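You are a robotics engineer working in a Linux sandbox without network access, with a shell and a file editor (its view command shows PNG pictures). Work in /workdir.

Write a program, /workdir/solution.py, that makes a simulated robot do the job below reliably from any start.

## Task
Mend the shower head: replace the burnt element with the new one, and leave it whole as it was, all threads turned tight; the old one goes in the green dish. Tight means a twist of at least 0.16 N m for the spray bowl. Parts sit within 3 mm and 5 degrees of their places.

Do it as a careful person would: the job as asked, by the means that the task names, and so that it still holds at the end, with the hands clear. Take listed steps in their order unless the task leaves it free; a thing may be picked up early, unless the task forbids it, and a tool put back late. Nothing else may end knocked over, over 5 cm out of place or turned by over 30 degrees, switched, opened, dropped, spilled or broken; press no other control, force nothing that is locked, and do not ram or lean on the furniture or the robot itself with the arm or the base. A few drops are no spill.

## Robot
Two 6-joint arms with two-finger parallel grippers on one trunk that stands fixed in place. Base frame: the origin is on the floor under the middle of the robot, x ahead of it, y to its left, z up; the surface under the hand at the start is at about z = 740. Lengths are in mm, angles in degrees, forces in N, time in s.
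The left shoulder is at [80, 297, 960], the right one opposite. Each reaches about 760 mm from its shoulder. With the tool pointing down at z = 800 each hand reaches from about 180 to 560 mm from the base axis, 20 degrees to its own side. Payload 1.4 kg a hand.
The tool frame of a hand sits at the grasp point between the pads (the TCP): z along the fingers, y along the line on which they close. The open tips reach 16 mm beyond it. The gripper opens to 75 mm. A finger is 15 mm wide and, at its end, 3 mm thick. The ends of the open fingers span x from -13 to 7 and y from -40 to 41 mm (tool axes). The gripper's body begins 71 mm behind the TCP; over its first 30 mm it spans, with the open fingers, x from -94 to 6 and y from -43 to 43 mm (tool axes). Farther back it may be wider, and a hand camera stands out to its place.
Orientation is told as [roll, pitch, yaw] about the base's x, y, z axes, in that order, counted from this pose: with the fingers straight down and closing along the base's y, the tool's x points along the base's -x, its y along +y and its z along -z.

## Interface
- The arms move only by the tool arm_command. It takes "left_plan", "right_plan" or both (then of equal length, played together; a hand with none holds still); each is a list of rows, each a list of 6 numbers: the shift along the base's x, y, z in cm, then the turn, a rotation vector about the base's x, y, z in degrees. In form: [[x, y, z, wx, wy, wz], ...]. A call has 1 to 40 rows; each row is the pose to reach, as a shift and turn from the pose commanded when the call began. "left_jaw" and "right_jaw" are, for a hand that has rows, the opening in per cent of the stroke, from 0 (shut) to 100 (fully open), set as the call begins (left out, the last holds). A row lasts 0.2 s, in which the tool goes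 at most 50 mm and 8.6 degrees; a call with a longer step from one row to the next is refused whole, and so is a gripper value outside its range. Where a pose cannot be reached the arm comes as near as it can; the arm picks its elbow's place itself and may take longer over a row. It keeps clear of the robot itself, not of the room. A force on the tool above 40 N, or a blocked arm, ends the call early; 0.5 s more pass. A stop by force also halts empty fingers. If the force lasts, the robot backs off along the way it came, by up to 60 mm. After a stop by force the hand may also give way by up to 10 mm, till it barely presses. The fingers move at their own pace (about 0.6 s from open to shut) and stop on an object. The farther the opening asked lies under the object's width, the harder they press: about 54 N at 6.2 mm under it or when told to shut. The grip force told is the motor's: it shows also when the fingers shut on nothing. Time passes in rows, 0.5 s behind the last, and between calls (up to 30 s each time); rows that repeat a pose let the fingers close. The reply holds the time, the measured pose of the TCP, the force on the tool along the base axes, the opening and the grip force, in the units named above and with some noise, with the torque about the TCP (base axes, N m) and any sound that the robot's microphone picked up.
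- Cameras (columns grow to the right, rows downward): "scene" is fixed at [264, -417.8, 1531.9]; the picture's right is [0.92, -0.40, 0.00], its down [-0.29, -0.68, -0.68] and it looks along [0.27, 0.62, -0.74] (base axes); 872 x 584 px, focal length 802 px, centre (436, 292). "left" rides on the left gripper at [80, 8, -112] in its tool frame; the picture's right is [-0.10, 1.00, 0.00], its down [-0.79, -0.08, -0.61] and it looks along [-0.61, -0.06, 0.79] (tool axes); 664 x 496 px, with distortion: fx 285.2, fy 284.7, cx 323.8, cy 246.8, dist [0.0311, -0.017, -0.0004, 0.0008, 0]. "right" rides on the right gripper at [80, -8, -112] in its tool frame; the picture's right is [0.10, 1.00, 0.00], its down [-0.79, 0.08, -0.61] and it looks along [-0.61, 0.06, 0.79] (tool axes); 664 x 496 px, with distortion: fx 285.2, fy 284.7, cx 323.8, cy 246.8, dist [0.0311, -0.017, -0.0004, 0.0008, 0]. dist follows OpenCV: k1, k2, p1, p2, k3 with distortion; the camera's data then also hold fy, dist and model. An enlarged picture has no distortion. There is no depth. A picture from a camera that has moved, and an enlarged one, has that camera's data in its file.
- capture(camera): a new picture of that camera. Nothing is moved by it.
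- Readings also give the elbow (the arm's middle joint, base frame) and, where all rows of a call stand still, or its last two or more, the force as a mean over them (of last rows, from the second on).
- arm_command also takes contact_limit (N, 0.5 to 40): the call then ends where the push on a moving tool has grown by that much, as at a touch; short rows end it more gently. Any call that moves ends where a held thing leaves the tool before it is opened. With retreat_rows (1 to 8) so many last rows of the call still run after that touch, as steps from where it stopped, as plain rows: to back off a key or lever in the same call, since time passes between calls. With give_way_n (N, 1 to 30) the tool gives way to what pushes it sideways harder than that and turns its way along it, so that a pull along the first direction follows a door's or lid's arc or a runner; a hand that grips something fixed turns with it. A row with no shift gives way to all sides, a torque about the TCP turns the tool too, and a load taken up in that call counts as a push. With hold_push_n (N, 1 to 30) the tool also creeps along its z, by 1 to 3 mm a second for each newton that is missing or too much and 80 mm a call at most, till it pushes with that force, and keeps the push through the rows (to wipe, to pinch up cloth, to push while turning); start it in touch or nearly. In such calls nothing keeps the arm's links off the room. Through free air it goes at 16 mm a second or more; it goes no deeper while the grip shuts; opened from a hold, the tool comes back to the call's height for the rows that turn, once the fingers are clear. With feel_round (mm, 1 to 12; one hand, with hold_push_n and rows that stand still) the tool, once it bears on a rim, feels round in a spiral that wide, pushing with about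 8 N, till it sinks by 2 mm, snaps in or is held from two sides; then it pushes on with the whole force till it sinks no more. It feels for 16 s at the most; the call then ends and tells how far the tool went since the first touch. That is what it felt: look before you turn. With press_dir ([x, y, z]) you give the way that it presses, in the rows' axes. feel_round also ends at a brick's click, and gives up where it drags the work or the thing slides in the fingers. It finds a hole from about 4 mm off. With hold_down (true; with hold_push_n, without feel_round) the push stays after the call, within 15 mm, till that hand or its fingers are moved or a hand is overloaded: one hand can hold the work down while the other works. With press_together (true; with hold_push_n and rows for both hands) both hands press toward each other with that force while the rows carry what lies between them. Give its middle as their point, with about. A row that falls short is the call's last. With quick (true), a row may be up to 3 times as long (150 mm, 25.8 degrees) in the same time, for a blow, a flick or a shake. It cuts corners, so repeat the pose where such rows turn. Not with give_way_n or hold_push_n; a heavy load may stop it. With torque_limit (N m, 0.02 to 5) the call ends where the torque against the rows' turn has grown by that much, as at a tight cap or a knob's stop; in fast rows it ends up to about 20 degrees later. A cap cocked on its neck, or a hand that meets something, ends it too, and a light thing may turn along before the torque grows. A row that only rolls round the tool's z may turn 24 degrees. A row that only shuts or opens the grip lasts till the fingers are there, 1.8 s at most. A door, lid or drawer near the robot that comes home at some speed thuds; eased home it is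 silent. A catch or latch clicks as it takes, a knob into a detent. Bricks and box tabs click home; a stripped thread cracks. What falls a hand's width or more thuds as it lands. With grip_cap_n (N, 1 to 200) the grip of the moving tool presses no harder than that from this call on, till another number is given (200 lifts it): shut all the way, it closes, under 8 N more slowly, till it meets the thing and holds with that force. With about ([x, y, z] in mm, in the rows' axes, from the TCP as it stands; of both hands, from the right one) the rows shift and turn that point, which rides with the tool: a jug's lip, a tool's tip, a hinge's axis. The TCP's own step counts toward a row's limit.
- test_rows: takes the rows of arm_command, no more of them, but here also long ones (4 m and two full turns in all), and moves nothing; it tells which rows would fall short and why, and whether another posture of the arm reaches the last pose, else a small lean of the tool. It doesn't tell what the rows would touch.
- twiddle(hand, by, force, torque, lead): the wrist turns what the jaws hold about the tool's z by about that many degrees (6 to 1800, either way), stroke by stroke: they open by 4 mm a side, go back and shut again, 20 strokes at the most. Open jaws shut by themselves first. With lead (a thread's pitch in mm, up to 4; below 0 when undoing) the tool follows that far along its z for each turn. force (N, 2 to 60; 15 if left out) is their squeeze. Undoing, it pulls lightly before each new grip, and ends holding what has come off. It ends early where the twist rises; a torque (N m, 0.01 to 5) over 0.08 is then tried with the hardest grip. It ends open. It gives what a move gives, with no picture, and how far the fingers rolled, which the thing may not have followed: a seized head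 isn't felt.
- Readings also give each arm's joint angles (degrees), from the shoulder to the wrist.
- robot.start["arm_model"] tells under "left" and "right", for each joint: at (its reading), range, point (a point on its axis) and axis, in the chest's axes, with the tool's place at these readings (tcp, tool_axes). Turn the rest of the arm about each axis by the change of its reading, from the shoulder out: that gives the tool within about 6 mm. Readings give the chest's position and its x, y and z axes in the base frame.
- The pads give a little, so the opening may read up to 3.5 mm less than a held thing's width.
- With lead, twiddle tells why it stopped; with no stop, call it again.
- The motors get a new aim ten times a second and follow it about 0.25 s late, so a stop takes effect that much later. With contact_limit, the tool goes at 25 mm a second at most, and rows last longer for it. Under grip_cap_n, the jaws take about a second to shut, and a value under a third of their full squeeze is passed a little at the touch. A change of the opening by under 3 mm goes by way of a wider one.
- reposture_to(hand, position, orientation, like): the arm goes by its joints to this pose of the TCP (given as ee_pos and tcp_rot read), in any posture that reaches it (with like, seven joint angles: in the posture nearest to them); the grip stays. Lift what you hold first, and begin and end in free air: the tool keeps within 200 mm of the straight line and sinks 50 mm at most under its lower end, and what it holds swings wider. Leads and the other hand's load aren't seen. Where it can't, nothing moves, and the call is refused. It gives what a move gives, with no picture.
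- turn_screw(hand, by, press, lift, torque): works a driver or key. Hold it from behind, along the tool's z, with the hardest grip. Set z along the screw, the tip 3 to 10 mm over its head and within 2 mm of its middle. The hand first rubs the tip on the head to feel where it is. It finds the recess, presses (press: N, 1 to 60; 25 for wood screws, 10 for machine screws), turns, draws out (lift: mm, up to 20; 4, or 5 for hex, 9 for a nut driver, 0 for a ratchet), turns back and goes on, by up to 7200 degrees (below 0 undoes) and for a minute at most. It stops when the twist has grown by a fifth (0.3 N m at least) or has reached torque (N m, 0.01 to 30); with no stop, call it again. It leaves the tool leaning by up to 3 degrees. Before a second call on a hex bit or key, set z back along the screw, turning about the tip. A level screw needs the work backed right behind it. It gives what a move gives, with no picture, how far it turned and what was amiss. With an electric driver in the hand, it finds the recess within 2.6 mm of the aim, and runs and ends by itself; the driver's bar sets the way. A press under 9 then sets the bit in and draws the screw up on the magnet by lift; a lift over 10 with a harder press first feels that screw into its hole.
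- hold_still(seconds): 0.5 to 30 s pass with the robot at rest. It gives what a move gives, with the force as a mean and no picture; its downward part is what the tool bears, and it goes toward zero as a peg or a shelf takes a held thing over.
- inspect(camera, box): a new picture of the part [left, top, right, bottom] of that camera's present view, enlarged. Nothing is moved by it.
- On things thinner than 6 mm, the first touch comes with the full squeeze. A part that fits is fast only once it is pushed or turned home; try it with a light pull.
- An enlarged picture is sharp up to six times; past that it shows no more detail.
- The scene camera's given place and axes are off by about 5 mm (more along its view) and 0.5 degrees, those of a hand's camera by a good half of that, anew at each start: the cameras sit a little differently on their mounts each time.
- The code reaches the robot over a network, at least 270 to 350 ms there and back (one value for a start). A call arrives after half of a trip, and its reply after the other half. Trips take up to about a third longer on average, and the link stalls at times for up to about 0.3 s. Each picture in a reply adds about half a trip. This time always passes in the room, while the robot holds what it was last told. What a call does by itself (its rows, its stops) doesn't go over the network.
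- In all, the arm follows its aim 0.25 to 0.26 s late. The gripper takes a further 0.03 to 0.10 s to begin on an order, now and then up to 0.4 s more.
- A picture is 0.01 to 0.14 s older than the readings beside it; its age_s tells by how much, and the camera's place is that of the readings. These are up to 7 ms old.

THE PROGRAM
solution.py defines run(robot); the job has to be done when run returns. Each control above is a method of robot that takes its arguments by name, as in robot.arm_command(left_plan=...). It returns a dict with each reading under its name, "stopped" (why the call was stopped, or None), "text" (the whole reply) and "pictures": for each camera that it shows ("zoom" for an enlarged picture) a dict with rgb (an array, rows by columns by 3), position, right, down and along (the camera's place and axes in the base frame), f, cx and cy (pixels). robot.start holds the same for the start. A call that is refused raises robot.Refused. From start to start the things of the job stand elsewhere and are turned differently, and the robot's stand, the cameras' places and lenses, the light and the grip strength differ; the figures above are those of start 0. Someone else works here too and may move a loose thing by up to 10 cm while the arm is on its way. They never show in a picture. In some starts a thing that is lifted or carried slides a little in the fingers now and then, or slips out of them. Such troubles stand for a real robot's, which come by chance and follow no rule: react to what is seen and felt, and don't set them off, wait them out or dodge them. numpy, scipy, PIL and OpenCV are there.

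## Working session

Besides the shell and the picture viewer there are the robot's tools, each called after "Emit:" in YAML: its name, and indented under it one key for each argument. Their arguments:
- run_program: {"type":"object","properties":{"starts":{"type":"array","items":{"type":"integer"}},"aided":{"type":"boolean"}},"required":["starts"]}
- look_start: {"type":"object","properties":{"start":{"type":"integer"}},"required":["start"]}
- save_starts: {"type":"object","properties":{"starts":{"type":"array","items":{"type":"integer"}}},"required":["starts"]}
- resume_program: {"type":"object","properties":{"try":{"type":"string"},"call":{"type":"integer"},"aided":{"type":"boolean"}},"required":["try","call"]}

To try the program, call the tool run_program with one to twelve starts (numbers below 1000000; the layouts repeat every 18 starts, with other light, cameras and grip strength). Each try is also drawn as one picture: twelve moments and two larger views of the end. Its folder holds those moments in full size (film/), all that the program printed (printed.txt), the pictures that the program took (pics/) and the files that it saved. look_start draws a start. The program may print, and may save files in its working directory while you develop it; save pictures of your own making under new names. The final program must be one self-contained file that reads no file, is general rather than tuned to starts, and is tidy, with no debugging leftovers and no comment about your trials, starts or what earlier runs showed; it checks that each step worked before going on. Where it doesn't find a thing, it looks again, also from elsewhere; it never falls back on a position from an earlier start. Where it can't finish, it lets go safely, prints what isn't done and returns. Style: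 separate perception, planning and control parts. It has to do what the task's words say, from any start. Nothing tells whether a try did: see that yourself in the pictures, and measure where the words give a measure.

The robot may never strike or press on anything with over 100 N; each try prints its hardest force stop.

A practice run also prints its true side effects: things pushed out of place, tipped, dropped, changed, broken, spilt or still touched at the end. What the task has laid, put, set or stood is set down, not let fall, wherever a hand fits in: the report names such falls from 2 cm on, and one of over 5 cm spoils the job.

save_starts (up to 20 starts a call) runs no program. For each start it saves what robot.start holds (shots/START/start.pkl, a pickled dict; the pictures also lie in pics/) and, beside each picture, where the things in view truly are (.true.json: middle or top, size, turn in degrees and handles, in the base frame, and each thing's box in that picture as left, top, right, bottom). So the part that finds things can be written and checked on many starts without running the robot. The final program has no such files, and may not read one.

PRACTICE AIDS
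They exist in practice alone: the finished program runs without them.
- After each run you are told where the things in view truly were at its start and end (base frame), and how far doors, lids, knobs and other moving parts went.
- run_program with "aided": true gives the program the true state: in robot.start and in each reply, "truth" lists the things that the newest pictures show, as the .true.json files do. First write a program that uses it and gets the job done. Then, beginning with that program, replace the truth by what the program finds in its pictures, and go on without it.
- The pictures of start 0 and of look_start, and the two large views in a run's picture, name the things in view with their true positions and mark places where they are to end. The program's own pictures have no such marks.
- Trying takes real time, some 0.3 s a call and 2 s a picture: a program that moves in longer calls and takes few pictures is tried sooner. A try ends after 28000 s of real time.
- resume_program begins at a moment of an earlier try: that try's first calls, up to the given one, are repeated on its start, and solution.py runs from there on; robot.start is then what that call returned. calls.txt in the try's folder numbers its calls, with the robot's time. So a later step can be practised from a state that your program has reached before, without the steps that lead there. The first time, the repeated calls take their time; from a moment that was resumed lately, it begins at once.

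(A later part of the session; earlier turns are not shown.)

```bash
cd /workdir; cat src/b_parts.py | head -5; cat src/e_plan.py src/f_control.py
```

```text
BOARD_TOP = 752.0
WORK_AREA = np.array([[230.0, -480.0], [730.0, 680.0]])
BOARD_SPAN = np.array([[-110.0, -360.0], [230.0, 360.0]])   # from the housing; x along its handle


# ======================================================================================
# Planning
# ======================================================================================

ARM_BASES = {"left": np.array([60.0, 300.0, 960.0]), "right": np.array([60.0, -300.0, 960.0])}
UPPER_ARM, FOREARM = 264.0, 252.2
PAD = np.array([0.0, 0.0, 8.0])        # the point of the tool frame that goes onto a part's axis
CAMERA = np.array([87.0, 0.0, -121.0])


def bearing(side, point):
    return heading(np.asarray(point) - ARM_BASES[side])


def tool_yaw(side, tool):
    """The heading of a tool pose, within half a turn of the arm's own."""
    return bearing(side, tool.p) + wrap(heading(tool.R[:, 1]) - 90 - bearing(side, tool.p))


def joint_margin(side, tool):
    """How far the arm stays from its nearest limit (mm of reach or degrees of a wrist joint)."""
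    wrist = tool.at([-43.9, 0, -166.3])
    out = unit(flat(wrist - ARM_BASES[side]))
    across = np.cross(Z, out)
    pointing = unit(tool.axis - (tool.axis @ across) * across)
    span = wrist - 73.7 * pointing - ARM_BASES[side] - 20 * out
    length = min(np.linalg.norm(span), UPPER_ARM + FOREARM - 0.01)
    bend = np.arccos(np.clip((FOREARM ** 2 + length ** 2 - UPPER_ARM ** 2) / (2 * FOREARM * length), -1, 1))
    pitch = np.degrees(np.arctan2(span[2], span @ out) - bend - np.arctan2(pointing[2], pointing @ out)) - 14.15
    sideways = np.degrees(np.arcsin(tool.axis @ across))
    roll = angle_between(across - (across @ tool.axis) * tool.axis, tool.R[:, 1])
    return min(UPPER_ARM + FOREARM - np.linalg.norm(span), span @ out - 90,
               84 - abs(wrap(pitch)), 88 - abs(sideways), 118 - roll)


def grasp_pose(point, yaw, lean, roll=0.0):
    """The tool pose that has the pads at a point."""
    axes = attitude(yaw, lean, roll)
    return Pose(point - axes @ PAD, axes)


class Body:
    """The hand and its load as upright pegs: a point of the tool frame, a radius and a depth."""

    def __init__(self, width, load=None, grip=None):
        finger = [(0, 2, 11, 7), (-10, 4, -10, 16), (-5, 13, -50, 15), (-45, 13, -50, 18), (-78, 10, -60, 16)]
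        balls = [(x, side * (width / 2 + y), z, r) for x, y, z, r in finger for side in (-1, 1)]
        balls += [(*CAMERA, 24), (40, 0, -121, 12), (-20, 0, -100, 36), (-65, 0, -100, 36), (-44, 0, -166, 45)]
        self.balls = np.array(balls, float)
        self.load, self.grip = load, grip

    def pegs(self, tool):
        """Rows of x, y, lowest z and radius."""
        radii = self.balls[:, 3]
        pegs = np.column_stack([tool.at(self.balls[:, :3]) - np.outer(radii, Z), radii])
        if self.load:
            pegs = np.vstack([pegs, load_pegs(self.load, tool @ self.grip)])
        return pegs


def load_pegs(shape, pose):
    droop = shape.radius * np.hypot(*pose.axis[:2])
    return np.array([[*(pose.at(Z * h) - Z * droop), shape.radius] for h in (0, shape.height)])


class Obstacles:
    """What stands on the board, as upright posts (x, y, top, radius), and the card behind it."""

    def __init__(self, posts=(), board=None):
        self.posts = np.array(posts, float).reshape(-1, 4)
        self.board = board

    def gaps(self, pegs):
        """Sideways and upward gaps between each peg and each post."""
        apart = np.linalg.norm(pegs[:, None, :2] - self.posts[:, :2], axis=2)
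        return apart - pegs[:, None, 3] - self.posts[:, 3], pegs[:, None, 2] - self.posts[:, 2]

    def clearance(self, pegs):
        room = np.maximum(*self.gaps(pegs)).min(initial=100.0)
        if self.board:
            room = min(room, (BOARD_SPAN[1, 0] + 15 - self.board.local(pegs[:, :3])[:, 0] - pegs[:, 3]).min())
        return room

    def lift(self, pegs, margin):
        """How far the pegs must rise to keep the margin from the board and from all posts."""
        sideways, upward = self.gaps(pegs)
        return margin - min(upward[sideways < margin + 10].min(initial=1e3), pegs[:, 2].min() - BOARD_TOP)


def between(side, start, goal, fractions):
    """Poses on the way from start to goal, swinging round the arm's base."""
    base = ARM_BASES[side]
    polar = np.array([[bearing(side, pose.p), np.linalg.norm(flat(pose.p - base)), pose.p[2] - base[2],
                       tool_yaw(side, pose)] for pose in (start, goal)])
    first, last = (turn(-Z * yaw) @ pose.R for yaw, pose in zip(polar[:, 3], (start, goal)))
    rest = turn_vector(last @ first.T)
    poses = []
    for f in fractions:
        angle, radius, height, yaw = polar[0] + f * (polar[1] - polar[0])
        poses.append(Pose(base + turn(Z * angle) @ [radius, 0, height], turn(Z * yaw) @ turn(f * rest) @ first))
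    return poses


def relieved(side, tool):
    """The tool pose, leaning outward as far as the arm needs it."""
    if joint_margin(side, tool) > 10:
        return tool
    across = np.cross(unit(flat(tool.p - ARM_BASES[side])), Z)
    lean = max(range(0, 41, 4), key=lambda a: min(joint_margin(side, tool.turned(turn(across * a))), 10) - a / 8)
    return tool.turned(turn(across * lean))


def raised(poses, body, obstacles, margin):
    """Poses of a way, lifted into one hump over the obstacles."""
    needed = np.array([pose.p[2] + max(obstacles.lift(body.pegs(pose), margin), 0) for pose in poses])
    steps = np.arange(len(poses))
    sloped = (needed - 14.0 * np.maximum(np.abs(steps[:, None] - steps) - 1, 0)).max(1)
    heights = np.maximum(sloped, np.minimum(np.maximum.accumulate(needed), np.maximum.accumulate(needed[::-1])[::-1]))
    return [pose.shifted(Z * (z - pose.p[2])) for pose, z in zip(poses, heights)]


def route(side, start, goal, body, obstacles, margin):
    """A low way over the obstacles: straight up, across and straight down, as needed."""
    sweep = np.linalg.norm(flat(goal.p - start.p)) + 2.5 * np.linalg.norm(turn_vector(goal.R @ start.R.T))
    poses = raised(between(side, start, goal, np.linspace(0, 1, int(sweep / 12) + 2)), body, obstacles, margin)
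    return raised([relieved(side, pose) for pose in poses], body, obstacles, margin) + [goal]


def paced(start, poses, step, angle):
    """Poses along a way at an even pace: at most `step` mm and `angle` degrees apart."""
    way = [start] + list(poses)
    turns = [turn_vector(b.R @ a.R.T) for a, b in zip(way, way[1:])]
    costs = [max(np.linalg.norm(b.p - a.p) / step, np.linalg.norm(w) / angle, 1e-6)
             for a, b, w in zip(way, way[1:], turns)]
    marks = np.r_[0, np.cumsum(costs)]
    result = []
    for mark in np.linspace(0, marks[-1], int(np.ceil(marks[-1])) + 1)[1:]:
        k = min(np.searchsorted(marks, mark) - 1, len(costs) - 1)
        f = (mark - marks[k]) / costs[k]
        result.append(Pose(way[k].p + f * (way[k + 1].p - way[k].p), turn(f * turns[k]) @ way[k].R))
    return result


def ease(side, poses, body, obstacles):
    """A merit of a set of tool poses: negative if one is out of reach or touches something."""
    reach = min(joint_margin(side, pose) for pose in poses) - 6
    room = min(obstacles.clearance(body.pegs(pose)) for pose in poses) - 4
    worst = min(reach, room, min(pose.at(CAMERA)[2] for pose in poses) - BOARD_TOP - 38)
    return worst if worst < 0 else np.sqrt(min(reach, 40)) + np.sqrt(min(room, 25))


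def viewpoint(side, point, distance):
    """The tool pose from which the camera looks down on a point, past the fingers, as steeply as it can."""
    yaw, tools = bearing(side, point), []
    for lean in range(10, 51, 5):
        axes = attitude(yaw, lean)
        tools.append(Pose(point - axes @ (CAMERA + distance * turn(-Y * 12) @ Z), axes))
    return max(tools, key=lambda tool: min(joint_margin(side, tool), 15))


def yaws_around(side, point, spread=115):
    return bearing(side, point) + np.arange(-spread, spread + 1, 5.0)


# ======================================================================================
# Control
# ======================================================================================

FULL_OPENING = 75.0
BRISK, STEADY, GENTLE = (30.0, 7.0), (16.0, 5.0), (6.0, 3.0)      # mm and degrees a row
HOP = 12.0
HEADROOM = 28.0                        # under what is carried, which may slide down in the fingers


class Trouble(Exception):
    """A step that didn't work."""


class Lost(Trouble):
    """A part is no longer where it was expected, in the hand or on the board."""


class Rig:
    """The link to the robot, with its latest readings."""

    def __init__(self, robot):
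        self.robot = robot
        self.readings = dict(robot.start)
        self.sounds = ""
        self.wide = {name: View(picture) for name, picture in robot.start["pictures"].items()}

    def call(self, control, **arguments):
        try:
            reply = getattr(self.robot, control)(**arguments)
        except self.robot.Refused as refusal:
            raise Trouble(f"{control} was refused: {refusal}") from refusal
        self.readings.update(reply)
        self.sounds += "".join(line for line in reply["text"].splitlines() if line.startswith("heard"))
        return reply

    def listen(self):
        """What was heard since the last listening."""
        sounds, self.sounds = self.sounds, ""
        return sounds

    def picture(self, name, point=None, radius=None):
        """A camera's whole picture, or an enlarged one of a ball (in the camera's frame)."""
        if point is None:
            return self.call("capture", camera=name)["pictures"][name]
        wide, depth = self.wide[name], max(point[2], 40.0)
        half = wide.size / 2 * np.clip(2 * wide.f * radius / depth / wide.size[1], 1 / 6, 1)
        middle = np.clip(wide.centre + wide.f * point[:2] / depth, half, wide.size - half)
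        box = [int(round(edge)) for edge in (*(middle - half), *(middle + half))]
        return self.call("inspect", camera=name, box=box)["pictures"]["zoom"]


class SceneCamera:
    """The fixed camera; `offset` makes it agree with the left hand."""

    def __init__(self, rig):
        self.rig = rig
        self.offset = np.zeros(3)

    def look(self, point=None, radius=None):
        local = None if point is None else self.rig.wide["scene"].camera.local(point - self.offset)
        picture = self.rig.picture("scene", local, radius)
        return View(picture, camera=camera_of(picture).shifted(self.offset))


class Hand:
    """One arm with its gripper and camera.

    The joints read a few degrees off, so poses are levelled by `tilt`, which is taken from
    upright parts that the camera sees, and the camera's place is set right on the fingers.
    """

    def __init__(self, rig, side):
        self.rig, self.side = rig, side
        self.tilt = np.eye(3)
        self.eye = self.mount = self.pose.inverse() @ rig.wide[side].camera
        self.load = self.grip = self.grip_width = None

    def reading(self, name):
        return self.rig.readings[f"{self.side}_{name}"]

    @property
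    def pose(self):
        axes = Rotation.from_euler("xyz", self.reading("tcp_rot"), degrees=True).as_matrix()
        return Pose(self.reading("ee_pos"), self.tilt @ axes @ FINGERS_DOWN)

    @property
    def yaw(self):
        """The heading of the fingers, counted the way that the wrist can turn."""
        return tool_yaw(self.side, self.pose)

    @property
    def width(self):
        return float(self.reading("width"))

    @property
    def held(self):
        return self.pose @ self.grip

    @property
    def body(self):
        return Body(self.width, self.load and self.load.shape, self.grip)

    def look(self, point=None, radius=None, masked=True):
        local = None if point is None else (self.pose @ self.eye).local(point)
        picture = self.rig.picture(self.side, local, radius)
        tool = camera_of(picture) @ self.mount.inverse()
        self.rig.readings[f"{self.side}_ee_pos"] = tool.p
        self.rig.readings[f"{self.side}_tcp_rot"] = Rotation.from_matrix(tool.R @ FINGERS_DOWN).as_euler("xyz", True)
        hulls = [self.pose.at(hull) for hull in hand_hulls(self.width)] if masked else []
        return View(picture, hulls, self.pose @ self.eye)

    def calibrate(self):
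        """Finds where the camera really sits, from the outline of the open fingers."""
        view = self.look(self.pose.at(Z * -12), 50, masked=False)
        fit = locate(view, finger_outline(FULL_OPENING), self.pose, 8, sway=(4, 0.05, 0.05))
        if fit.share > 0.6:
            self.eye = fit.pose.inverse() @ view.camera
        return fit.share > 0.6

    def level(self, seen, *others, true_axis=Z):
        """Takes a part whose true axis is known as the plumb line; returns the poses set right."""
        correction = swing(seen.axis, true_axis)
        self.tilt = correction @ self.tilt
        return [pose.turned(correction, self.pose.p) for pose in (seen, *others)]

    def play(self, poses, origin=None, **options):
        """Plays poses as rows, counted from `origin` (the present pose). Returns why it stopped."""
        origin = origin or self.pose
        for first in range(0, len(poses), 40):
            rows = [[*map(float, (pose.p - origin.p) / 10), *map(float, turn_vector(pose.R @ origin.R.T))]
                    for pose in poses[first:first + 40]]
            reply = self.rig.call("arm_command", **{f"{self.side}_plan": rows}, **options)
            if reply["stopped"]:
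                return reply["stopped"]
            origin = poses[first:first + 40][-1]
        return None

    def follow(self, *legs, pace=STEADY, origin=None, opening=None, **options):
        """Goes along legs, each a list of poses, at an even pace and comes to rest."""
        if opening is not None:
            options[f"{self.side}_jaw"] = float(np.clip(100 * opening / FULL_OPENING, 0, 100))
        rows = [origin or self.pose]
        for leg in legs:
            rows += paced(rows[-1], leg, *pace)
        stop = self.play(rows[1:] + rows[-1:], origin, **options)
        if self.load and self.width < self.grip_width / 2:
            part, self.load = self.load, None
            part.lose(self.held)
            raise Lost(f"the {part.name} slipped out of the fingers")
        return stop

    def hop(self, goal, *before, pace=GENTLE, **options):
        """Goes to a pose nearby, always with the same descent: the joints' friction then acts alike."""
        up = HOP * unit(Z - 0.25 * unit(flat(goal.p - ARM_BASES[self.side])))
        start = before[-1][-1] if before else self.pose
        rise = [start.shifted(Z * max(goal.p[2] + up[2] - start.p[2], 0))]
        descent = [[goal.shifted(up * share)] for share in (1, 0.55, 0.25, 0.1, 0)]
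        return self.follow(*before, rise, *descent, pace=pace, **options)

    def shift(self, offset, pace=GENTLE, **options):
        return self.follow([self.pose.shifted(offset)], pace=pace, **options)

    def back_off(self):
        """Lifts the empty fingers off whatever they touch, then draws them back."""
        lifted = self.pose.shifted(Z * 45)
        self.follow([lifted], [lifted.shifted(-70 * lifted.axis)])

    def travel(self, goal, obstacles, opening=None):
        """Goes to a pose over whatever stands in the way."""
        body = self.body if opening is None else Body(max(opening, self.width))
        way = route(self.side, self.pose, goal, body, obstacles, HEADROOM)
        stop = self.follow(way, pace=STEADY if self.load else BRISK, opening=opening)
        if np.linalg.norm(self.pose.p - goal.p) > 30:
            raise Trouble(f"the {self.side} hand didn't get to its goal ({stop or 'out of reach'})")

    def turn_along(self, way, rise, **options):
        """Turns the hand round a knob along a rehearsed way, rising meanwhile."""
        poses = []
        for f in np.linspace(0, len(way) - 1, 40):
            k = min(int(f), len(way) - 2)
            a, b = way[k], way[k + 1]
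            axes = turn((f - k) * turn_vector(b.R @ a.R.T)) @ a.R
            pad = a.at(PAD) + (f - k) * (b.at(PAD) - a.at(PAD)) + Z * rise * f / (len(way) - 1)
            poses.append(Pose(pad - axes @ PAD, axes))
        return self.follow(poses[1:], origin=poses[0], **options)

    def holding(self, place):
        """The tool pose that has the load at a pose."""
        return place @ self.grip.inverse()

    def standing_on(self, spot, yaw):
        """The load's pose when it stands on a spot, with the hand at a yaw."""
        return Pose(spot, turn(Z * (yaw - self.yaw)) @ swing(self.held.axis, Z) @ self.held.R)

    def lying_on(self, spot, yaw):
        """The load's pose when it lies on a spot; one that stands is tipped away from the hand."""
        shape, axis = self.load.shape, self.held.axis
        top = flat(axis) if self.held.lying else turn(Z * self.yaw) @ X * axis[2]
        axes = turn(Z * (yaw - self.yaw)) @ swing(axis, unit(top) - Z * shape.taper) @ self.held.R
        return Pose(spot + Z * shape.radius - axes @ Z * shape.height / 2, axes)

    def open(self, opening):
        self.load = None
        self.follow([self.pose], opening=opening)

    def close(self, force):
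        self.follow([self.pose], opening=0, grip_cap_n=float(force))

    def downward(self, slant):
        """A way down that draws back by `slant` a mm: leaning fingers tend to push outward."""
        return turn(Z * self.yaw) @ [-slant, 0, -1]

    def pushing(self, force, slant=0.0):
        """The options with which a move keeps up a downward push."""
        return {"hold_push_n": float(force), "press_dir": unit(self.downward(slant)).tolist()}

    def press(self, force, seconds=1.0, slant=0.0, **options):
        """Creeps down till the tool pushes with a force."""
        return self.play([self.pose] * int(seconds * 5), **self.pushing(force, slant), **options)
```

```bash
cd /workdir; cat src/g_bench.py
```

```text
# ======================================================================================
# Handling: finding, taking and putting down parts
# ======================================================================================

Grasp = namedtuple("Grasp", "yaw lean hold aside", defaults=(None, None, 0.0))
LOW_LEAN = 54.0                        # from which the hand's camera sees under what is held


class Part:
    """A part: its shape and colour, how it is held, and where it was last seen."""

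    def __init__(self, name, shape, colour=None, hold=0.0, width=0.0, lean=30.0, force=40.0):
        self.name, self.shape, self.colour = name, shape, colour
        self.hold, self.width, self.lean, self.force = hold, width, lean, force
        self.place, self.missing = None, False

    @property
    def middle(self):
        return self.place.at(Z * self.shape.height / 2)

    @property
    def opening(self):
        return min(self.width + (16 if self.place.lying else 24), FULL_OPENING)

    @property
    def bulky(self):
        return 2 * self.shape.radius > FULL_OPENING

    @property
    def taken_by_rim(self):
        return self.bulky and self.place.upturned

    def lose(self, last_place):
        self.place, self.missing = last_place, True

    def tool(self, grasp, lift=0.0):
        """The tool pose of a grasp, whose yaw and lean count as if the part were first set straight.

        For a lying part the yaw counts from the heading of its top.
        """
        point = self.place.at(Z * (grasp.hold or self.hold))
        pose = grasp_pose(point, grasp.yaw + self.place.lying * heading(self.place.axis), grasp.lean or self.lean)
        pose = pose @ Pose(Y * grasp.aside)
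        if self.place.tilt > 8:
            pose = pose.turned(swing(Z, self.place.upward), point)
        away = -pose.axis if self.bulky and self.place.lying else Z
        return pose.shifted(away * lift + Z * self.place.lying * (2 + 12 * abs(pose.R[2, 1])))

    def grasps(self, side, any_way):
        """The grasps to choose from; unless `any_way`, those with which it can be held upright."""
        yaws = yaws_around(side, self.place.p)
        if self.taken_by_rim:
            rim = self.shape.radius - BOWL_WALL / 2
            return [Grasp(yaw, 48, 7, aside) for yaw in yaws for aside in (-rim, rim)]
        if self.place.upturned:
            return [Grasp(yaw, LOW_LEAN, self.shape.height - self.hold) for yaw in yaws]
        if not self.place.lying:
            return [Grasp(yaw, lean) for yaw in yaws for lean in np.arange(self.lean, 61, 6)]
        if self.bulky or not any_way:
            return [Grasp(yaw, LOW_LEAN) for yaw in (0, -10, 10, -20, 20)]
        return [Grasp(yaw, lean + slant, hold) for yaw, lean in ((0, 90), (180, -90))
                for slant in (-15, 0, 15, 30, 45) for hold in (self.hold, self.shape.height / 2)]


class Bench:
    """Both hands and what they know of the work board."""

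    def __init__(self, robot):
        self.rig = Rig(robot)
        self.hands = self.left, self.right = Hand(self.rig, "left"), Hand(self.rig, "right")
        self.scene = SceneCamera(self.rig)
        self.housing = Part("housing", HOUSING)
        self.bowl = Part("spray bowl", BOWL, is_blue, hold=69.5, width=33, lean=32)
        self.chamber = Part("chamber", CHAMBER, is_dull, hold=38, width=53, force=30)
        self.burnt = Part("burnt element", ELEMENT, is_dull, hold=38, width=31, force=45)
        self.new = Part("new element", ELEMENT, is_red, hold=38, width=31, lean=LOW_LEAN, force=45)
        self.parts = [self.bowl, self.chamber, self.burnt, self.new]
        self.dish = None
        self.clutter = []

    # ---- what is where

    def unheld(self):
        return [part for part in self.parts if part.place and part not in (self.left.load, self.right.load)]

    def obstacles(self, *without):
        housing = self.housing.place
        if housing is None:
            return Obstacles([(*WORK_AREA.mean(0), BOARD_TOP + 115, 600)])
        posts = [(*housing.p[:2], BOARD_TOP + RIM, 53)] + [(*point[:2], BOARD_TOP + 12, 25) for point in self.clutter]
        posts += [(*housing.at([x, y, 0])[:2], BOARD_TOP + 33, radius) for x, y, radius in CRADLE]
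        if self.dish and self.dish not in without:
            posts += [(*self.dish.at([x, y, 0])[:2], BOARD_TOP + 22, 34) for x in (-28, 28) for y in (-28, 28)]
        for part in self.unheld():
            if part not in without:
                droop = part.shape.radius * np.hypot(*part.place.axis[:2])
                posts += [(*(part.place.at(Z * h) + Z * droop), part.shape.radius) for h in (0, part.shape.height)]
        return Obstacles(posts, housing)

    def from_housing(self, point):
        return np.linalg.norm(flat(point - self.housing.place.p))

    def at_housing(self, part):
        return self.from_housing(part.middle) < 45

    def board_spots(self, xs, ys):
        """Points of the board, given from the housing."""
        return [flat(self.housing.place.at([x, y, 0])) + Z * BOARD_TOP for x in xs for y in ys]

    def note_head(self, housing):
        """Notes the place of the closed shower head and of what is in it."""
        self.housing.place = housing
        self.chamber.place, self.burnt.place = housing.shifted(Z * FLOOR), housing.shifted(Z * ELEMENT_SEAT)

    def adopt(self, housing):
        """Notes where the left hand finds the head, and moves along what was seen from afar."""
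        offset = flat(housing.p - self.housing.place.p)
        self.scene.offset += offset
        self.dish, self.new.place = self.dish.shifted(offset), self.new.place.shifted(offset)
        self.clutter = [point + offset for point in self.clutter]
        self.note_head(housing)

    # ---- searching

    def rest(self, hand):
        outward = 1 if hand is self.left else -1
        goal = Pose([165, 500 * outward, 960], attitude(60 * outward, 5))
        hand.tilt = np.eye(3)
        if hand.load is None and np.linalg.norm(hand.pose.p - goal.p) > 30:
            hand.travel(goal, self.obstacles(), FULL_OPENING)

    def hover(self, hand, point, distance):
        """Brings a hand's camera to where it looks down on a point."""
        goal, obstacles = viewpoint(hand.side, point, distance), self.obstacles()
        hand.travel(goal.shifted(Z * max(obstacles.lift(hand.body.pegs(goal), HEADROOM), 0)), obstacles)

    def views(self, last_place=None):
        """Cameras to search with, from one place after another."""
        for hand in self.hands:
            self.rest(hand)
        yield self.scene
        lookouts = [(450, y, 400) for y in (340, 130, -90, 20)]
        if last_place:
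            lookouts.insert(0, (min(last_place.p[0], 560), last_place.p[1], 300))
        for x, y, distance in lookouts:
            hand = self.left if y > 30 else self.right
            if hand.load is None:
                self.hover(hand, np.array([x, y, BOARD_TOP]), distance)
                yield hand
                self.rest(hand)
        yield self.scene

    def find_shower_head(self):
        for camera in self.views():
            wide = camera.look()
            for knob in patches(wide, is_blue, BOARD_TOP + 102, 120)[:3]:
                guess = Pose([*knob[:2], BOARD_TOP + BOWL_SEAT])
                view = camera.look(guess.at(Z * 20), 125)
                fit = locate(view, BOWL, guess, 45)
                handle = find_handle(view, fit.pose) if fit.share > 0.4 else None
                if handle is not None:
                    self.bowl.place = Pose(at_height(view, fit.pose, BOWL, guess.p[2] + BOWL.height / 2).p)
                    self.note_head(Pose(self.bowl.place.p - Z * BOWL_SEAT, turn(Z * handle)))
                    low, high = BOARD_SPAN + [[30, 30], [-30, -30]]
                    wood = ((point, self.housing.place.local(point)[:2])
                            for point in patches(wide, is_wood, BOARD_TOP + 8, 400))
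                    self.clutter = [point for point, at in wood
                                    if np.all((at > low) & (at < high)) and np.linalg.norm(at) > 125]
                    return
        raise Trouble("the shower head isn't to be seen")

    def see_dish(self, camera):
        """Looks for the dish: near its last place if it has one, then anywhere."""
        view = camera.look()
        for near in ([self.dish.p] if self.dish else []) + patches(view, is_green, BOARD_TOP + 16, 1500)[:2]:
            fit = find_dish(view, near, 130)
            if fit.share > 0.45:
                self.dish = fit.pose
                return True
        return False

    def camera_on_dish(self):
        for camera in self.views():
            if self.see_dish(camera):
                return camera
        raise Trouble("the green dish isn't to be seen")

    def grounded(self, view, pose, shape):
        """A pose found in a picture, moved along the line of sight onto the housing or else the board."""
        on_board, on_housing = (at_height(view, pose, shape, BOARD_TOP + rise + shape.middle_height(pose.axis))
                                for rise in (0, BOWL_SEAT))
        return on_housing if self.from_housing(on_housing.at(Z * shape.height / 2)) < 45 else on_board

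    def before_card(self, point):
        """Whether a point lies short of the card, whose drawings look like the parts."""
        return self.housing.place.local(point)[0] < BOARD_SPAN[1, 0] - 15

    def hunt(self, part):
        """Searches the whole board and the housing for a part, however it has come to rest."""
        spots = self.board_spots(range(-180, 181, 60), range(-360, 361, 60))
        seat = flat(self.housing.place.p) + Z * (BOARD_TOP + BOWL_SEAT)
        best = Fit(None)
        for number, camera in enumerate(self.views(part.place)):
            likely = [spot for spot in likely_spots(camera.look(), part.shape, part.colour, spots)
                      if self.before_card(spot) and self.from_housing(spot) > 30]
            for spot in likely[:2] + [seat] + likely[2:5]:
                if best.share < 0.72:
                    view = camera.look(spot + Z * part.shape.height / 2, part.shape.height + 25)
                    fit = fit_resting(view, part.shape, part.colour, spot)
                    place = self.grounded(view, fit.pose, part.shape)
                    best = better(best, Fit(place, fit.share * self.before_card(place.at(Z * part.shape.height / 2))))
            if best.share > max(0.72 - 0.04 * number, 0.6):
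                part.place, part.missing = best.pose, False
                return
        raise Trouble(f"the {part.name} isn't to be seen")

    def find(self, part):
        if part.missing or part.place is None:
            self.hunt(part)
        return part

    # ---- looking closely

    def close_look(self, hand, part, place, reach):
        """An enlarged picture of the place where a part should be."""
        return hand.look(place.at(Z * part.shape.height * 0.55), 1.3 * max(part.shape.radius, 26) + reach)

    def sight(self, hand, part, reach=8.0):
        """Looks at a part near its last place and notes where it is."""
        for span in (reach, reach + 20):
            view = self.close_look(hand, part, part.place, span)
            fit = right_way_round(view, part.shape, locate(view, part.shape, part.place, span))
            fit = sharpened(view, fit) if part is self.bowl else fit
            if fit.share > 0.45:
                break
        else:
            part.missing = True
            raise Lost(f"the {part.name} isn't where it was")
        believed, part.place = part.place, hand.level(fit.pose)[0] if fit.pose.tilt < 8 else fit.pose
        if part.place.axis @ believed.axis < 0:
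            raise Trouble(f"the {part.name} lies the other way round")

    def check_grip(self, hand):
        """Notes how the held part sits, as it may slide or swing in the fingers; tells whether it was seen."""
        part, best = hand.load, Fit(None)
        for reach, swings in ((8.0, [0]), (24.0, [0, -10, 10, -20, 20])):
            if best.share < 0.62:
                view = self.close_look(hand, part, hand.held, reach)
                guesses = [hand.pose @ hand.grip.turned(turn(Y * angle), PAD) for angle in swings]
                fit = better(*(locate(view, part.shape, guess, reach, sway=(10.0, 10.0, 0.01)) for guess in guesses))
                fit = sharpened(view, fit) if part is self.bowl else fit
                best = better(best, Fit(hand.pose.inverse() @ fit.pose, fit.share))
        if best.share > 0.4:
            hand.grip = best.pose
        return best.share > 0.4

    # ---- taking

    def best_grasp(self, hand, part, limit=None, any_way=False):
        """The easiest grasp and its merit; `limit` caps the merit of a tool pose."""
        inside = [other for other in self.unheld() if np.linalg.norm(flat(other.middle - part.middle)) < 25]
        body, obstacles = Body(part.opening), self.obstacles(part, *inside)
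        plans = []
        for grasp in part.grasps(hand.side, any_way):
            tool = part.tool(grasp)
            merit = min(ease(hand.side, [tool, tool.shifted(Z * 50)], body, obstacles), limit(tool) if limit else 99)
            awkward = (abs(tool_yaw(hand.side, tool) - bearing(hand.side, tool.p)) / 200 + 10 * abs(tool.R[2, 1])
                       + angle_between(tool.axis, -Z) / 40)
            plans.append((merit - awkward, grasp, merit))
        return max(plans, key=lambda plan: plan[0])[1:]

    def home_in(self, hand, part, grasp, lift=0.0, within=1.5, opening=None):
        """Brings the open fingers to a part, or over it, by sight."""
        for attempt in range(5):
            goal = part.tool(grasp, lift)
            if attempt and np.linalg.norm(goal.p - hand.pose.p) < within + 0.2 * attempt:
                return
            hand.hop(goal, opening=opening)
            if hand.reading("wrist_force")[2] > 12:
                hand.shift(Z * 20)
            self.sight(hand, part)

    def reach_for(self, hand, part, grasp):
        """Comes from afar to just over a part."""
        hand.travel(part.tool(grasp, 45), self.obstacles(), FULL_OPENING)
        self.sight(hand, part, 48)
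        self.home_in(hand, part, grasp, 22, 3.0, part.opening)

    def come_to(self, hand, part, limit=None, any_way=False):
        """Brings the open fingers round a part; one that lies badly for this is first moved aside."""
        grasp, merit = self.best_grasp(hand, self.find(part), limit, any_way)
        if part.place.upturned or merit < 0 and (part.place.lying or not self.at_housing(part)):
            merits = {other: self.best_grasp(other, part, any_way=True)[1] for other in self.hands}
            mover = hand if merits[hand] > 0 else max(merits, key=merits.get)
            if part.place.upturned or merits[mover] > merit + 2:
                self.move_aside(mover, part, hand)
                grasp, merit = self.best_grasp(hand, part, limit, any_way)
        if merit < -40:
            part.missing = True
            raise Lost(f"the {part.name} seems to lie out of reach")
        self.reach_for(hand, part, grasp)
        self.home_in(hand, part, grasp)

    def take(self, hand, part):
        hand.close(60 if part.taken_by_rim else part.force)
        if hand.width < 1 or abs(hand.width - (BOWL_WALL if part.taken_by_rim else part.width)) > 5:
            self.let_go(hand, part)
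            part.lose(part.place)
            raise Lost(f"the fingers missed the {part.name}")
        hand.load, hand.grip, hand.grip_width = part, hand.pose.inverse() @ part.place, hand.width

    def stand_up(self, hand):
        """Lifts a part that was taken lying and turns it upright."""
        if hand.held.lying:
            obstacles = self.obstacles()
            goal = hand.holding(hand.standing_on(hand.held.p + Z * 25, bearing(hand.side, hand.held.p)))
            hand.travel(goal.shifted(Z * max(obstacles.lift(hand.body.pegs(goal), HEADROOM), 0)), obstacles)

    def fetch(self, hand, part, limit=None):
        """Takes a part, wherever it is, and holds it upright."""
        if hand.load is not part:
            self.come_to(hand, part, limit)
            self.take(hand, part)
        self.stand_up(hand)

    # ---- putting down

    def let_go(self, hand, part, lift=30.0):
        hand.open(10 if hand.load and hand.grip_width < 8 else part.opening)
        hand.shift(lift * (-hand.pose.axis if part.place.lying else Z), STEADY)

    def parking_place(self, hand, taker):
        """Where to stand the hand's load, out of the way of the work and in reach of `taker`."""
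        part, obstacles = hand.load, self.obstacles()

        def merit(spot):
            tools = {side: grasp_pose(spot + Z * part.hold, bearing(side, spot), part.lean)
                     for side in (hand.side, taker.side)}
            away = self.from_housing(spot)
            return (min(obstacles.clearance(load_pegs(part.shape, Pose(spot))) - 55, 0)
                    + min(away - part.shape.radius - 192, 0) - away / 20
                    + min(35, *(joint_margin(side, tool) for side, tool in tools.items()))
                    + min(obstacles.clearance(hand.body.pegs(tools[hand.side])), 30))
        spot = max(self.board_spots(range(-40, 161, 20), range(-280, 281, 20)), key=merit)
        return hand.standing_on(spot, bearing(hand.side, spot))

    def laying_place(self, hand, taker):
        """Where to lay the hand's load so that `taker` can take it and stand it up."""
        part, obstacles = hand.load, self.obstacles()
        body, trial = Body(part.width + 16), copy.copy(part)

        def merit(place):
            trial.place = place
            taking = ease(taker.side, [trial.tool(Grasp(0, LOW_LEAN), lift) for lift in (0, 50)], body, obstacles)
            tool = hand.holding(place)
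            laying = ease(hand.side, [tool.shifted(d) for d in (0, Z * 40, Z * 10 - 40 * tool.axis)], body, obstacles)
            return min(taking, laying) - np.linalg.norm(place.p - hand.held.p) / 120
        room = max(part.shape.radius, 25)
        spots = [spot for spot in self.board_spots(np.arange(room - 95, 141, 30), np.arange(room - 325, 326 - room, 30))
                 if obstacles.clearance(np.array([[*spot, room]])) > 20]
        return max((hand.lying_on(spot, yaw) for spot in spots for yaw in yaws_around(hand.side, spot)[::3]), key=merit)

    def put_down(self, hand, place):
        """Sets the held part down at a pose and lets go."""
        part = hand.load
        hand.travel(hand.holding(place).shifted(Z * HEADROOM), self.obstacles())
        if self.check_grip(hand):
            hand.follow([hand.holding(place).shifted(Z * 12)], pace=GENTLE)
        hand.press(2, 3.6)
        part.place = hand.held
        self.let_go(hand, part)
        self.sight(hand, part, 12)

    def put_aside(self, hand, taker):
        """Stands the load aside, or lays it there if it is an element or isn't upright."""
        laid = hand.held.tilt > 50 or hand.load.shape is ELEMENT
        self.put_down(hand, (self.laying_place if laid else self.parking_place)(hand, taker))
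        if hand is not taker:
            self.rest(hand)

    def move_aside(self, mover, part, taker):
        """Takes a part in whatever way is easiest and puts it where `taker` gets at it."""
        if mover is not taker:
            self.rest(taker)
        grasp, _ = self.best_grasp(mover, part, any_way=True)
        self.reach_for(mover, part, grasp)
        self.home_in(mover, part, grasp)
        self.take(mover, part)
        self.put_aside(mover, taker)
```

```bash
cd /workdir; sed -n 1,290p src/h_job.py
```

```text
# ======================================================================================
# The job
# ======================================================================================

STROKE = 120.0                                       # what the hand turns the bowl by at a time
FULL_THREAD = 360 * THREAD_LENGTH / THREAD_PITCH
SNUG = 0.5                                           # N m as read, the joints' friction included
PULL = 28.0                                          # what draws an element clear of the socket
TRIES = 8


class Job(Bench):
    """The steps of the repair. Each can be begun again from wherever it went wrong."""

    def __init__(self, robot):
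        super().__init__(robot)
        self.watched = None              # the housing as the right camera sees it
        self.undone = 0.0                # how far the bowl is turned from tight
        self.bowl_spin = self.chamber_spin = None
        self.latched = True              # whether the socket's catch holds an element

    def prepare(self):
        self.find_shower_head()
        self.camera_on_dish()
        self.hunt(self.new)
        for hand in self.hands:
            self.rest(hand)
            hand.calibrate()

    # ---- the right camera's view of the thread

    def watch(self):
        """Brings the right camera to where it sees the side of the housing, and finds it there."""
        hand, place = self.right, self.housing.place
        yaw = bearing(hand.side, place.p) + 20
        hand.travel(Pose(place.p + turn(Z * yaw) @ [-220, 0, 246], attitude(yaw, 36)), self.obstacles(), opening=0)
        top, height = (BOWL, self.thread_height()) if self.at_housing(self.bowl) else (CHAMBER, FLOOR)
        for reach in (100, 10):
            fit = locate(hand.look(place.at(Z * 45), 75 + reach), HOUSING_SIDE.topped(top, height), place, reach)
            place, = hand.level(fit.pose)
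        if fit.share < 0.35:
            raise Trouble("the right camera can't make out the housing")
        self.watched = place

    def thread_height(self):
        return BOWL_SEAT + THREAD_PITCH * min(self.undone, FULL_THREAD) / 360

    def see_joint(self, height, reach=8.0):
        """The bowl's pose in the housing, where it is expected at a height, by the right camera."""
        view = self.right.look(self.watched.at(Z * (height + 60) / 2), (height + 60) / 2 + 25 + reach)
        bowl = sharpened(view, locate(view, BOWL, Pose(self.watched.p + Z * height), reach))
        if bowl.share < 0.3:
            raise Trouble("the right camera can't make out the spray bowl")
        housing = locate(view, HOUSING_SIDE, self.watched, reach, [(BOWL, bowl.pose)], sway=(1.5, 0.3, 0.01))
        return housing.pose.inverse() @ bowl.pose

    def bowl_height(self, expected, reach=8.0):
        """How high the bowl sits on the housing. Both share an axis, which settles their distance."""
        seen = self.see_joint(expected, reach).p
        sight = self.watched.local((self.right.pose @ self.right.eye).p)
        return seen[2] - sight[2] * (seen[:2] @ sight[:2]) / (sight[:2] @ sight[:2])

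    # ---- turning the bowl

    def stroke_yaws(self):
        """The yaws, from first to last in the undoing sense, over which the hand turns the bowl."""
        yaws = yaws_around("left", self.housing.place.p)
        knob = self.housing.place.at(Z * (BOWL_SEAT + self.bowl.hold + 10))
        margins = np.array([joint_margin("left", grasp_pose(knob, yaw, self.bowl.lean)) for yaw in yaws])
        count = int(STROKE / 5) + 1
        first = int(np.argmax([margins[k:k + count].min() for k in range(len(yaws) - count + 1)]))
        return np.linspace(yaws[first], yaws[first] + STROKE, 5)

    def swing_to(self, yaw):
        """Lets go of the knob and swings the hand round it, lifted clear."""
        hand, lift = self.left, 10
        if hand.load:
            self.bowl.place, lift = hand.held.turned(swing(hand.held.axis, Z), hand.pose.at(PAD)), 26
            hand.open(self.bowl.opening)
        lifted = hand.pose.shifted(Z * lift)
        arc = [lifted.turned(turn(Z * a), lifted.at(PAD)) for a in np.linspace(0, yaw - hand.yaw, 20)]
        hand.hop(self.bowl.tool(Grasp(yaw), 18), [lifted], arc, pace=(8.0, BRISK[1]))
        self.sight(hand, self.bowl, 10)

    def rehearse(self, yaws):
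        """Swings the open hand round the knob; returns the commands that keep it truly centred."""
        hand, way = self.left, []
        self.home_in(hand, self.bowl, Grasp(yaws[0]), 14, 3.0)
        aim = hand.pose
        for k, yaw in enumerate(yaws):
            if k:
                arc = [aim.turned(turn(Z * a), aim.at(PAD)) for a in np.linspace(0, yaw - yaws[k - 1], 7)]
                hand.follow(arc, origin=aim)
                aim = arc[-1]
                self.sight(hand, self.bowl, 10)
            wanted = self.bowl.tool(Grasp(yaw), 14)
            way.append(Pose(aim.p + wanted.p - hand.pose.p, wanted.R @ hand.pose.R.T @ aim.R))
        return way

    def grip_knob(self, yaw):
        self.swing_to(yaw)
        self.home_in(self.left, self.bowl, Grasp(yaw), within=2.0)
        self.take(self.left, self.bowl)

    def strokes(self, sense):
        """Turns the bowl stroke by stroke (sense 1 undoes); tells after each whether it met resistance."""
        hand, yaws = self.left, self.stroke_yaws()[::sense]
        if hand.load or abs(hand.yaw - yaws[0]) > 10:
            self.swing_to(yaws[0])
        way = self.rehearse(yaws)
        for _ in range(int(2 * FULL_THREAD / STROKE)):
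            self.grip_knob(yaws[0])
            before, limit = hand.yaw, 0.25 if sense < 0 else 0.45 if self.undone > STROKE / 2 else 2.0
            stop = hand.turn_along(way, sense * THREAD_PITCH * STROKE / 360, torque_limit=limit)
            self.undone += hand.yaw - before
            yield stop is not None

    def comes_off(self):
        """Lifts the held bowl a little; if the housing comes along, sets it down again."""
        self.left.shift(Z * 20)
        if self.bowl_height(BOWL_SEAT + THREAD_LENGTH + 10, 14) > BOWL_SEAT + THREAD_LENGTH + 4:
            self.undone = FULL_THREAD
            return True
        self.left.shift(-Z * 20)
        return False

    def unscrew(self):
        hand, bowl = self.left, self.bowl
        self.watch()
        if self.undone >= FULL_THREAD:
            self.fetch(hand, bowl)
            if self.comes_off():
                return
        else:
            self.reach_for(hand, bowl, Grasp(self.stroke_yaws()[0]))
        if self.bowl_spin is None:
            self.bowl_spin = bowl.place.yaw + FULL_THREAD
            self.adopt(Pose(bowl.place.p - Z * BOWL_SEAT, self.housing.place.R))
        for resisted in self.strokes(1):
            if self.undone > FULL_THREAD - resisted * STROKE and self.comes_off():
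                return
        raise Trouble("the spray bowl doesn't come off")

    # ---- taking apart

    def park(self, part, lift):
        """Stands a part aside, lifted clear of what is in the housing, unless it already stands aside."""
        hand = self.left
        if (hand.load is part or self.find(part).place.tilt > 8
                or self.from_housing(part.middle) < part.shape.radius + 130):
            self.fetch(hand, part)
            if self.from_housing(hand.held.p) < 45:
                hand.shift(Z * lift)
            self.put_aside(hand, hand)

    def on_thread(self):
        """Whether the bowl stands straight on the housing, with no hand on it."""
        return self.left.load is None and self.at_housing(self.find(self.bowl)) and self.bowl.place.tilt < 8

    def remove_bowl(self):
        if self.on_thread():
            self.unscrew()
        self.park(self.bowl, 42)
        self.rest(self.right)

    def remove_chamber(self):
        if self.chamber_spin is None:
            self.chamber_spin = self.chamber.place.yaw
        self.park(self.chamber, 66)

    def see_in_housing(self, hand, part, reach=5.0):
        """Looks at a part and at the housing under it; returns the part's pose in the housing."""
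        if hand.load is part:
            if not self.check_grip(hand):
                raise Trouble(f"the {part.name} can't be made out in the fingers")
            part.place = hand.held
        else:
            self.sight(hand, part)
        if part is self.bowl:
            seen = self.see_joint(self.housing.place.local(part.place.p)[2], reach + 5)
            axes = self.housing.place.R
            part.place, = hand.level(part.place, true_axis=axes @ seen.axis)
            self.housing.place = Pose(part.place.p - axes @ seen.p, axes)
            return seen
        view = hand.look(self.housing.place.at(Z * SOCKET_TOP), 50 + reach)
        others = [(part.shape, part.place)]
        if part is self.chamber:
            others.append((ELEMENT, self.housing.place.shifted(Z * ELEMENT_SEAT)))
        fit = locate(view, HOUSING, self.housing.place, reach, others)
        if fit.share < 0.4:
            raise Trouble("the housing can't be made out")
        self.housing.place, part.place = hand.level(fit.pose, part.place)
        return self.housing.place.inverse() @ part.place

    def brace_yaw(self, hand):
        return bearing(hand.side, self.housing.place.p) + (12 if hand is self.right else -12)

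    def brace(self, hand):
        """Holds the housing down with the shut fingers laid on its rim."""
        yaw, housing = self.brace_yaw(hand), copy.copy(self.housing)
        axes = attitude(yaw, 50, 90 if hand is self.right else -90)

        def over_rim(lift):
            tip = housing.place.at(Z * (RIM + lift)) - 38 * turn(Z * yaw) @ X
            return Pose(tip - axes @ Z * FINGERTIP, axes)
        hand.travel(over_rim(60), self.obstacles(), opening=0)
        for lift, reach in ((22, 55), (6, 8)):
            self.sight(hand, housing, reach)
            hand.hop(over_rim(lift), pace=STEADY)
        hand.press(10, 3.0, hold_down=True)

    def catch_holds(self):
        """Whether the socket holds an element: its catch snaps as it takes and pops as it lets go."""
        for sound in re.findall("snap|pop", self.rig.listen()):
            self.latched = sound == "snap"
        return self.latched

    def housing_follows(self, hand):
        """Looks whether the housing has come up with the lifted element; if so, sets it down again."""
        self.housing.place = Pose(hand.held.p - Z * (ELEMENT_SEAT + PULL / 2), self.housing.place.R)
        seen = self.see_in_housing(hand, hand.load, PULL).p
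        self.latched = seen[2] < SOCKET_TOP + 2 and np.hypot(*seen[:2]) < 8
        if self.latched:
            hand.shift(-Z * PULL)
            self.housing.place = Pose(hand.held.p - Z * ELEMENT_SEAT, self.housing.place.R)
        return self.latched

    def pulling_hands(self):
        """The hand that pulls the burnt element, the one that braces, and what keeps them apart."""
        plans = []
        for hand, helper, sense in ((self.left, self.right, -1), (self.right, self.left, 1)):
            def apart(tool, hand=hand, helper=helper, sense=sense):
                return sense * (tool_yaw(hand.side, tool) - self.brace_yaw(helper)) - 74
            grasp, merit = self.best_grasp(hand, self.burnt, apart)
            grip = self.burnt.tool(grasp).inverse() @ self.burnt.place
            plans.append((min(merit, self.into_dish(hand, grip)[0] - 2), hand, helper, apart))
        return max(plans, key=lambda plan: plan[0])[1:]

    def pull_burnt(self):
        hand, helper, apart = self.pulling_hands()
        self.rest(hand)
        self.brace(helper)
        self.fetch(hand, self.burnt, apart)
        hand.shift(Z * PULL)
        if self.catch_holds() and self.housing_follows(hand):
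            raise Trouble("the burnt element doesn't come out")
        hand.shift(Z * 10)
        helper.back_off()
        self.rest(helper)

    def into_dish(self, hand, grip):
        """The merit and the tool pose of the best way to set the burnt element into the dish.

        It can't stand on its pins, so it goes in slanting, with room to lie down across the
        middle; where the dish juts out over the board's edge, it goes on the board's side.
        """
        at = self.housing.place.local(self.dish.p)[:2]
        inward = np.clip(np.clip(at, BOARD_SPAN[0] + 30, BOARD_SPAN[1] - 30) - at, -12, 12)
        middle = self.dish.p + self.housing.place.R @ [*inward, 0]
        body, obstacles, plans = Body(self.burnt.opening), self.obstacles(self.burnt, self.dish), []
        for yaw, lean, roll in itertools.product((-20, 0, 20), range(12, 55, 6), (-40, -20, 0, 20, 40)):
            tool = Pose(R=attitude(bearing(hand.side, middle) + yaw, lean, roll))
            place = tool @ grip
            foot = middle - 0.8 * min(place.tilt, 28) * unit(flat(place.axis))
            tool = tool.shifted(foot - place.p + Z * (place.p[2] - load_pegs(ELEMENT, place)[:, 2].min()))
            merit = ease(hand.side, [tool.shifted(Z * lift) for lift in (0, 45)], body, obstacles)
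            neat = (min(place.tilt, 30) / 8 - max(np.linalg.norm(foot - self.dish.p) - 26, 0)
                    - (abs(yaw) + abs(roll)) / 40)
            plans.append((merit > 0, merit + neat, merit, tool))
        return max(plans, key=lambda plan: plan[:2])[2:]

    def get_over_dish(self, hand):
        """Finds the dish with the hand's own camera."""
        for _ in range(4):
            aimed = self.dish
            self.hover(hand, aimed.p, 250)
            if not self.see_dish(hand):
                self.see_dish(self.scene)
            elif np.linalg.norm(self.dish.p - aimed.p) < 45:
                return
        raise Trouble("the green dish isn't to be seen")

    def lay_in_dish(self, hand):
        self.get_over_dish(hand)
        self.check_grip(hand)
        merit, tool = self.into_dish(hand, hand.grip)
        if merit < 0:
            self.put_aside(hand, self.left if hand is self.right else self.right)
```

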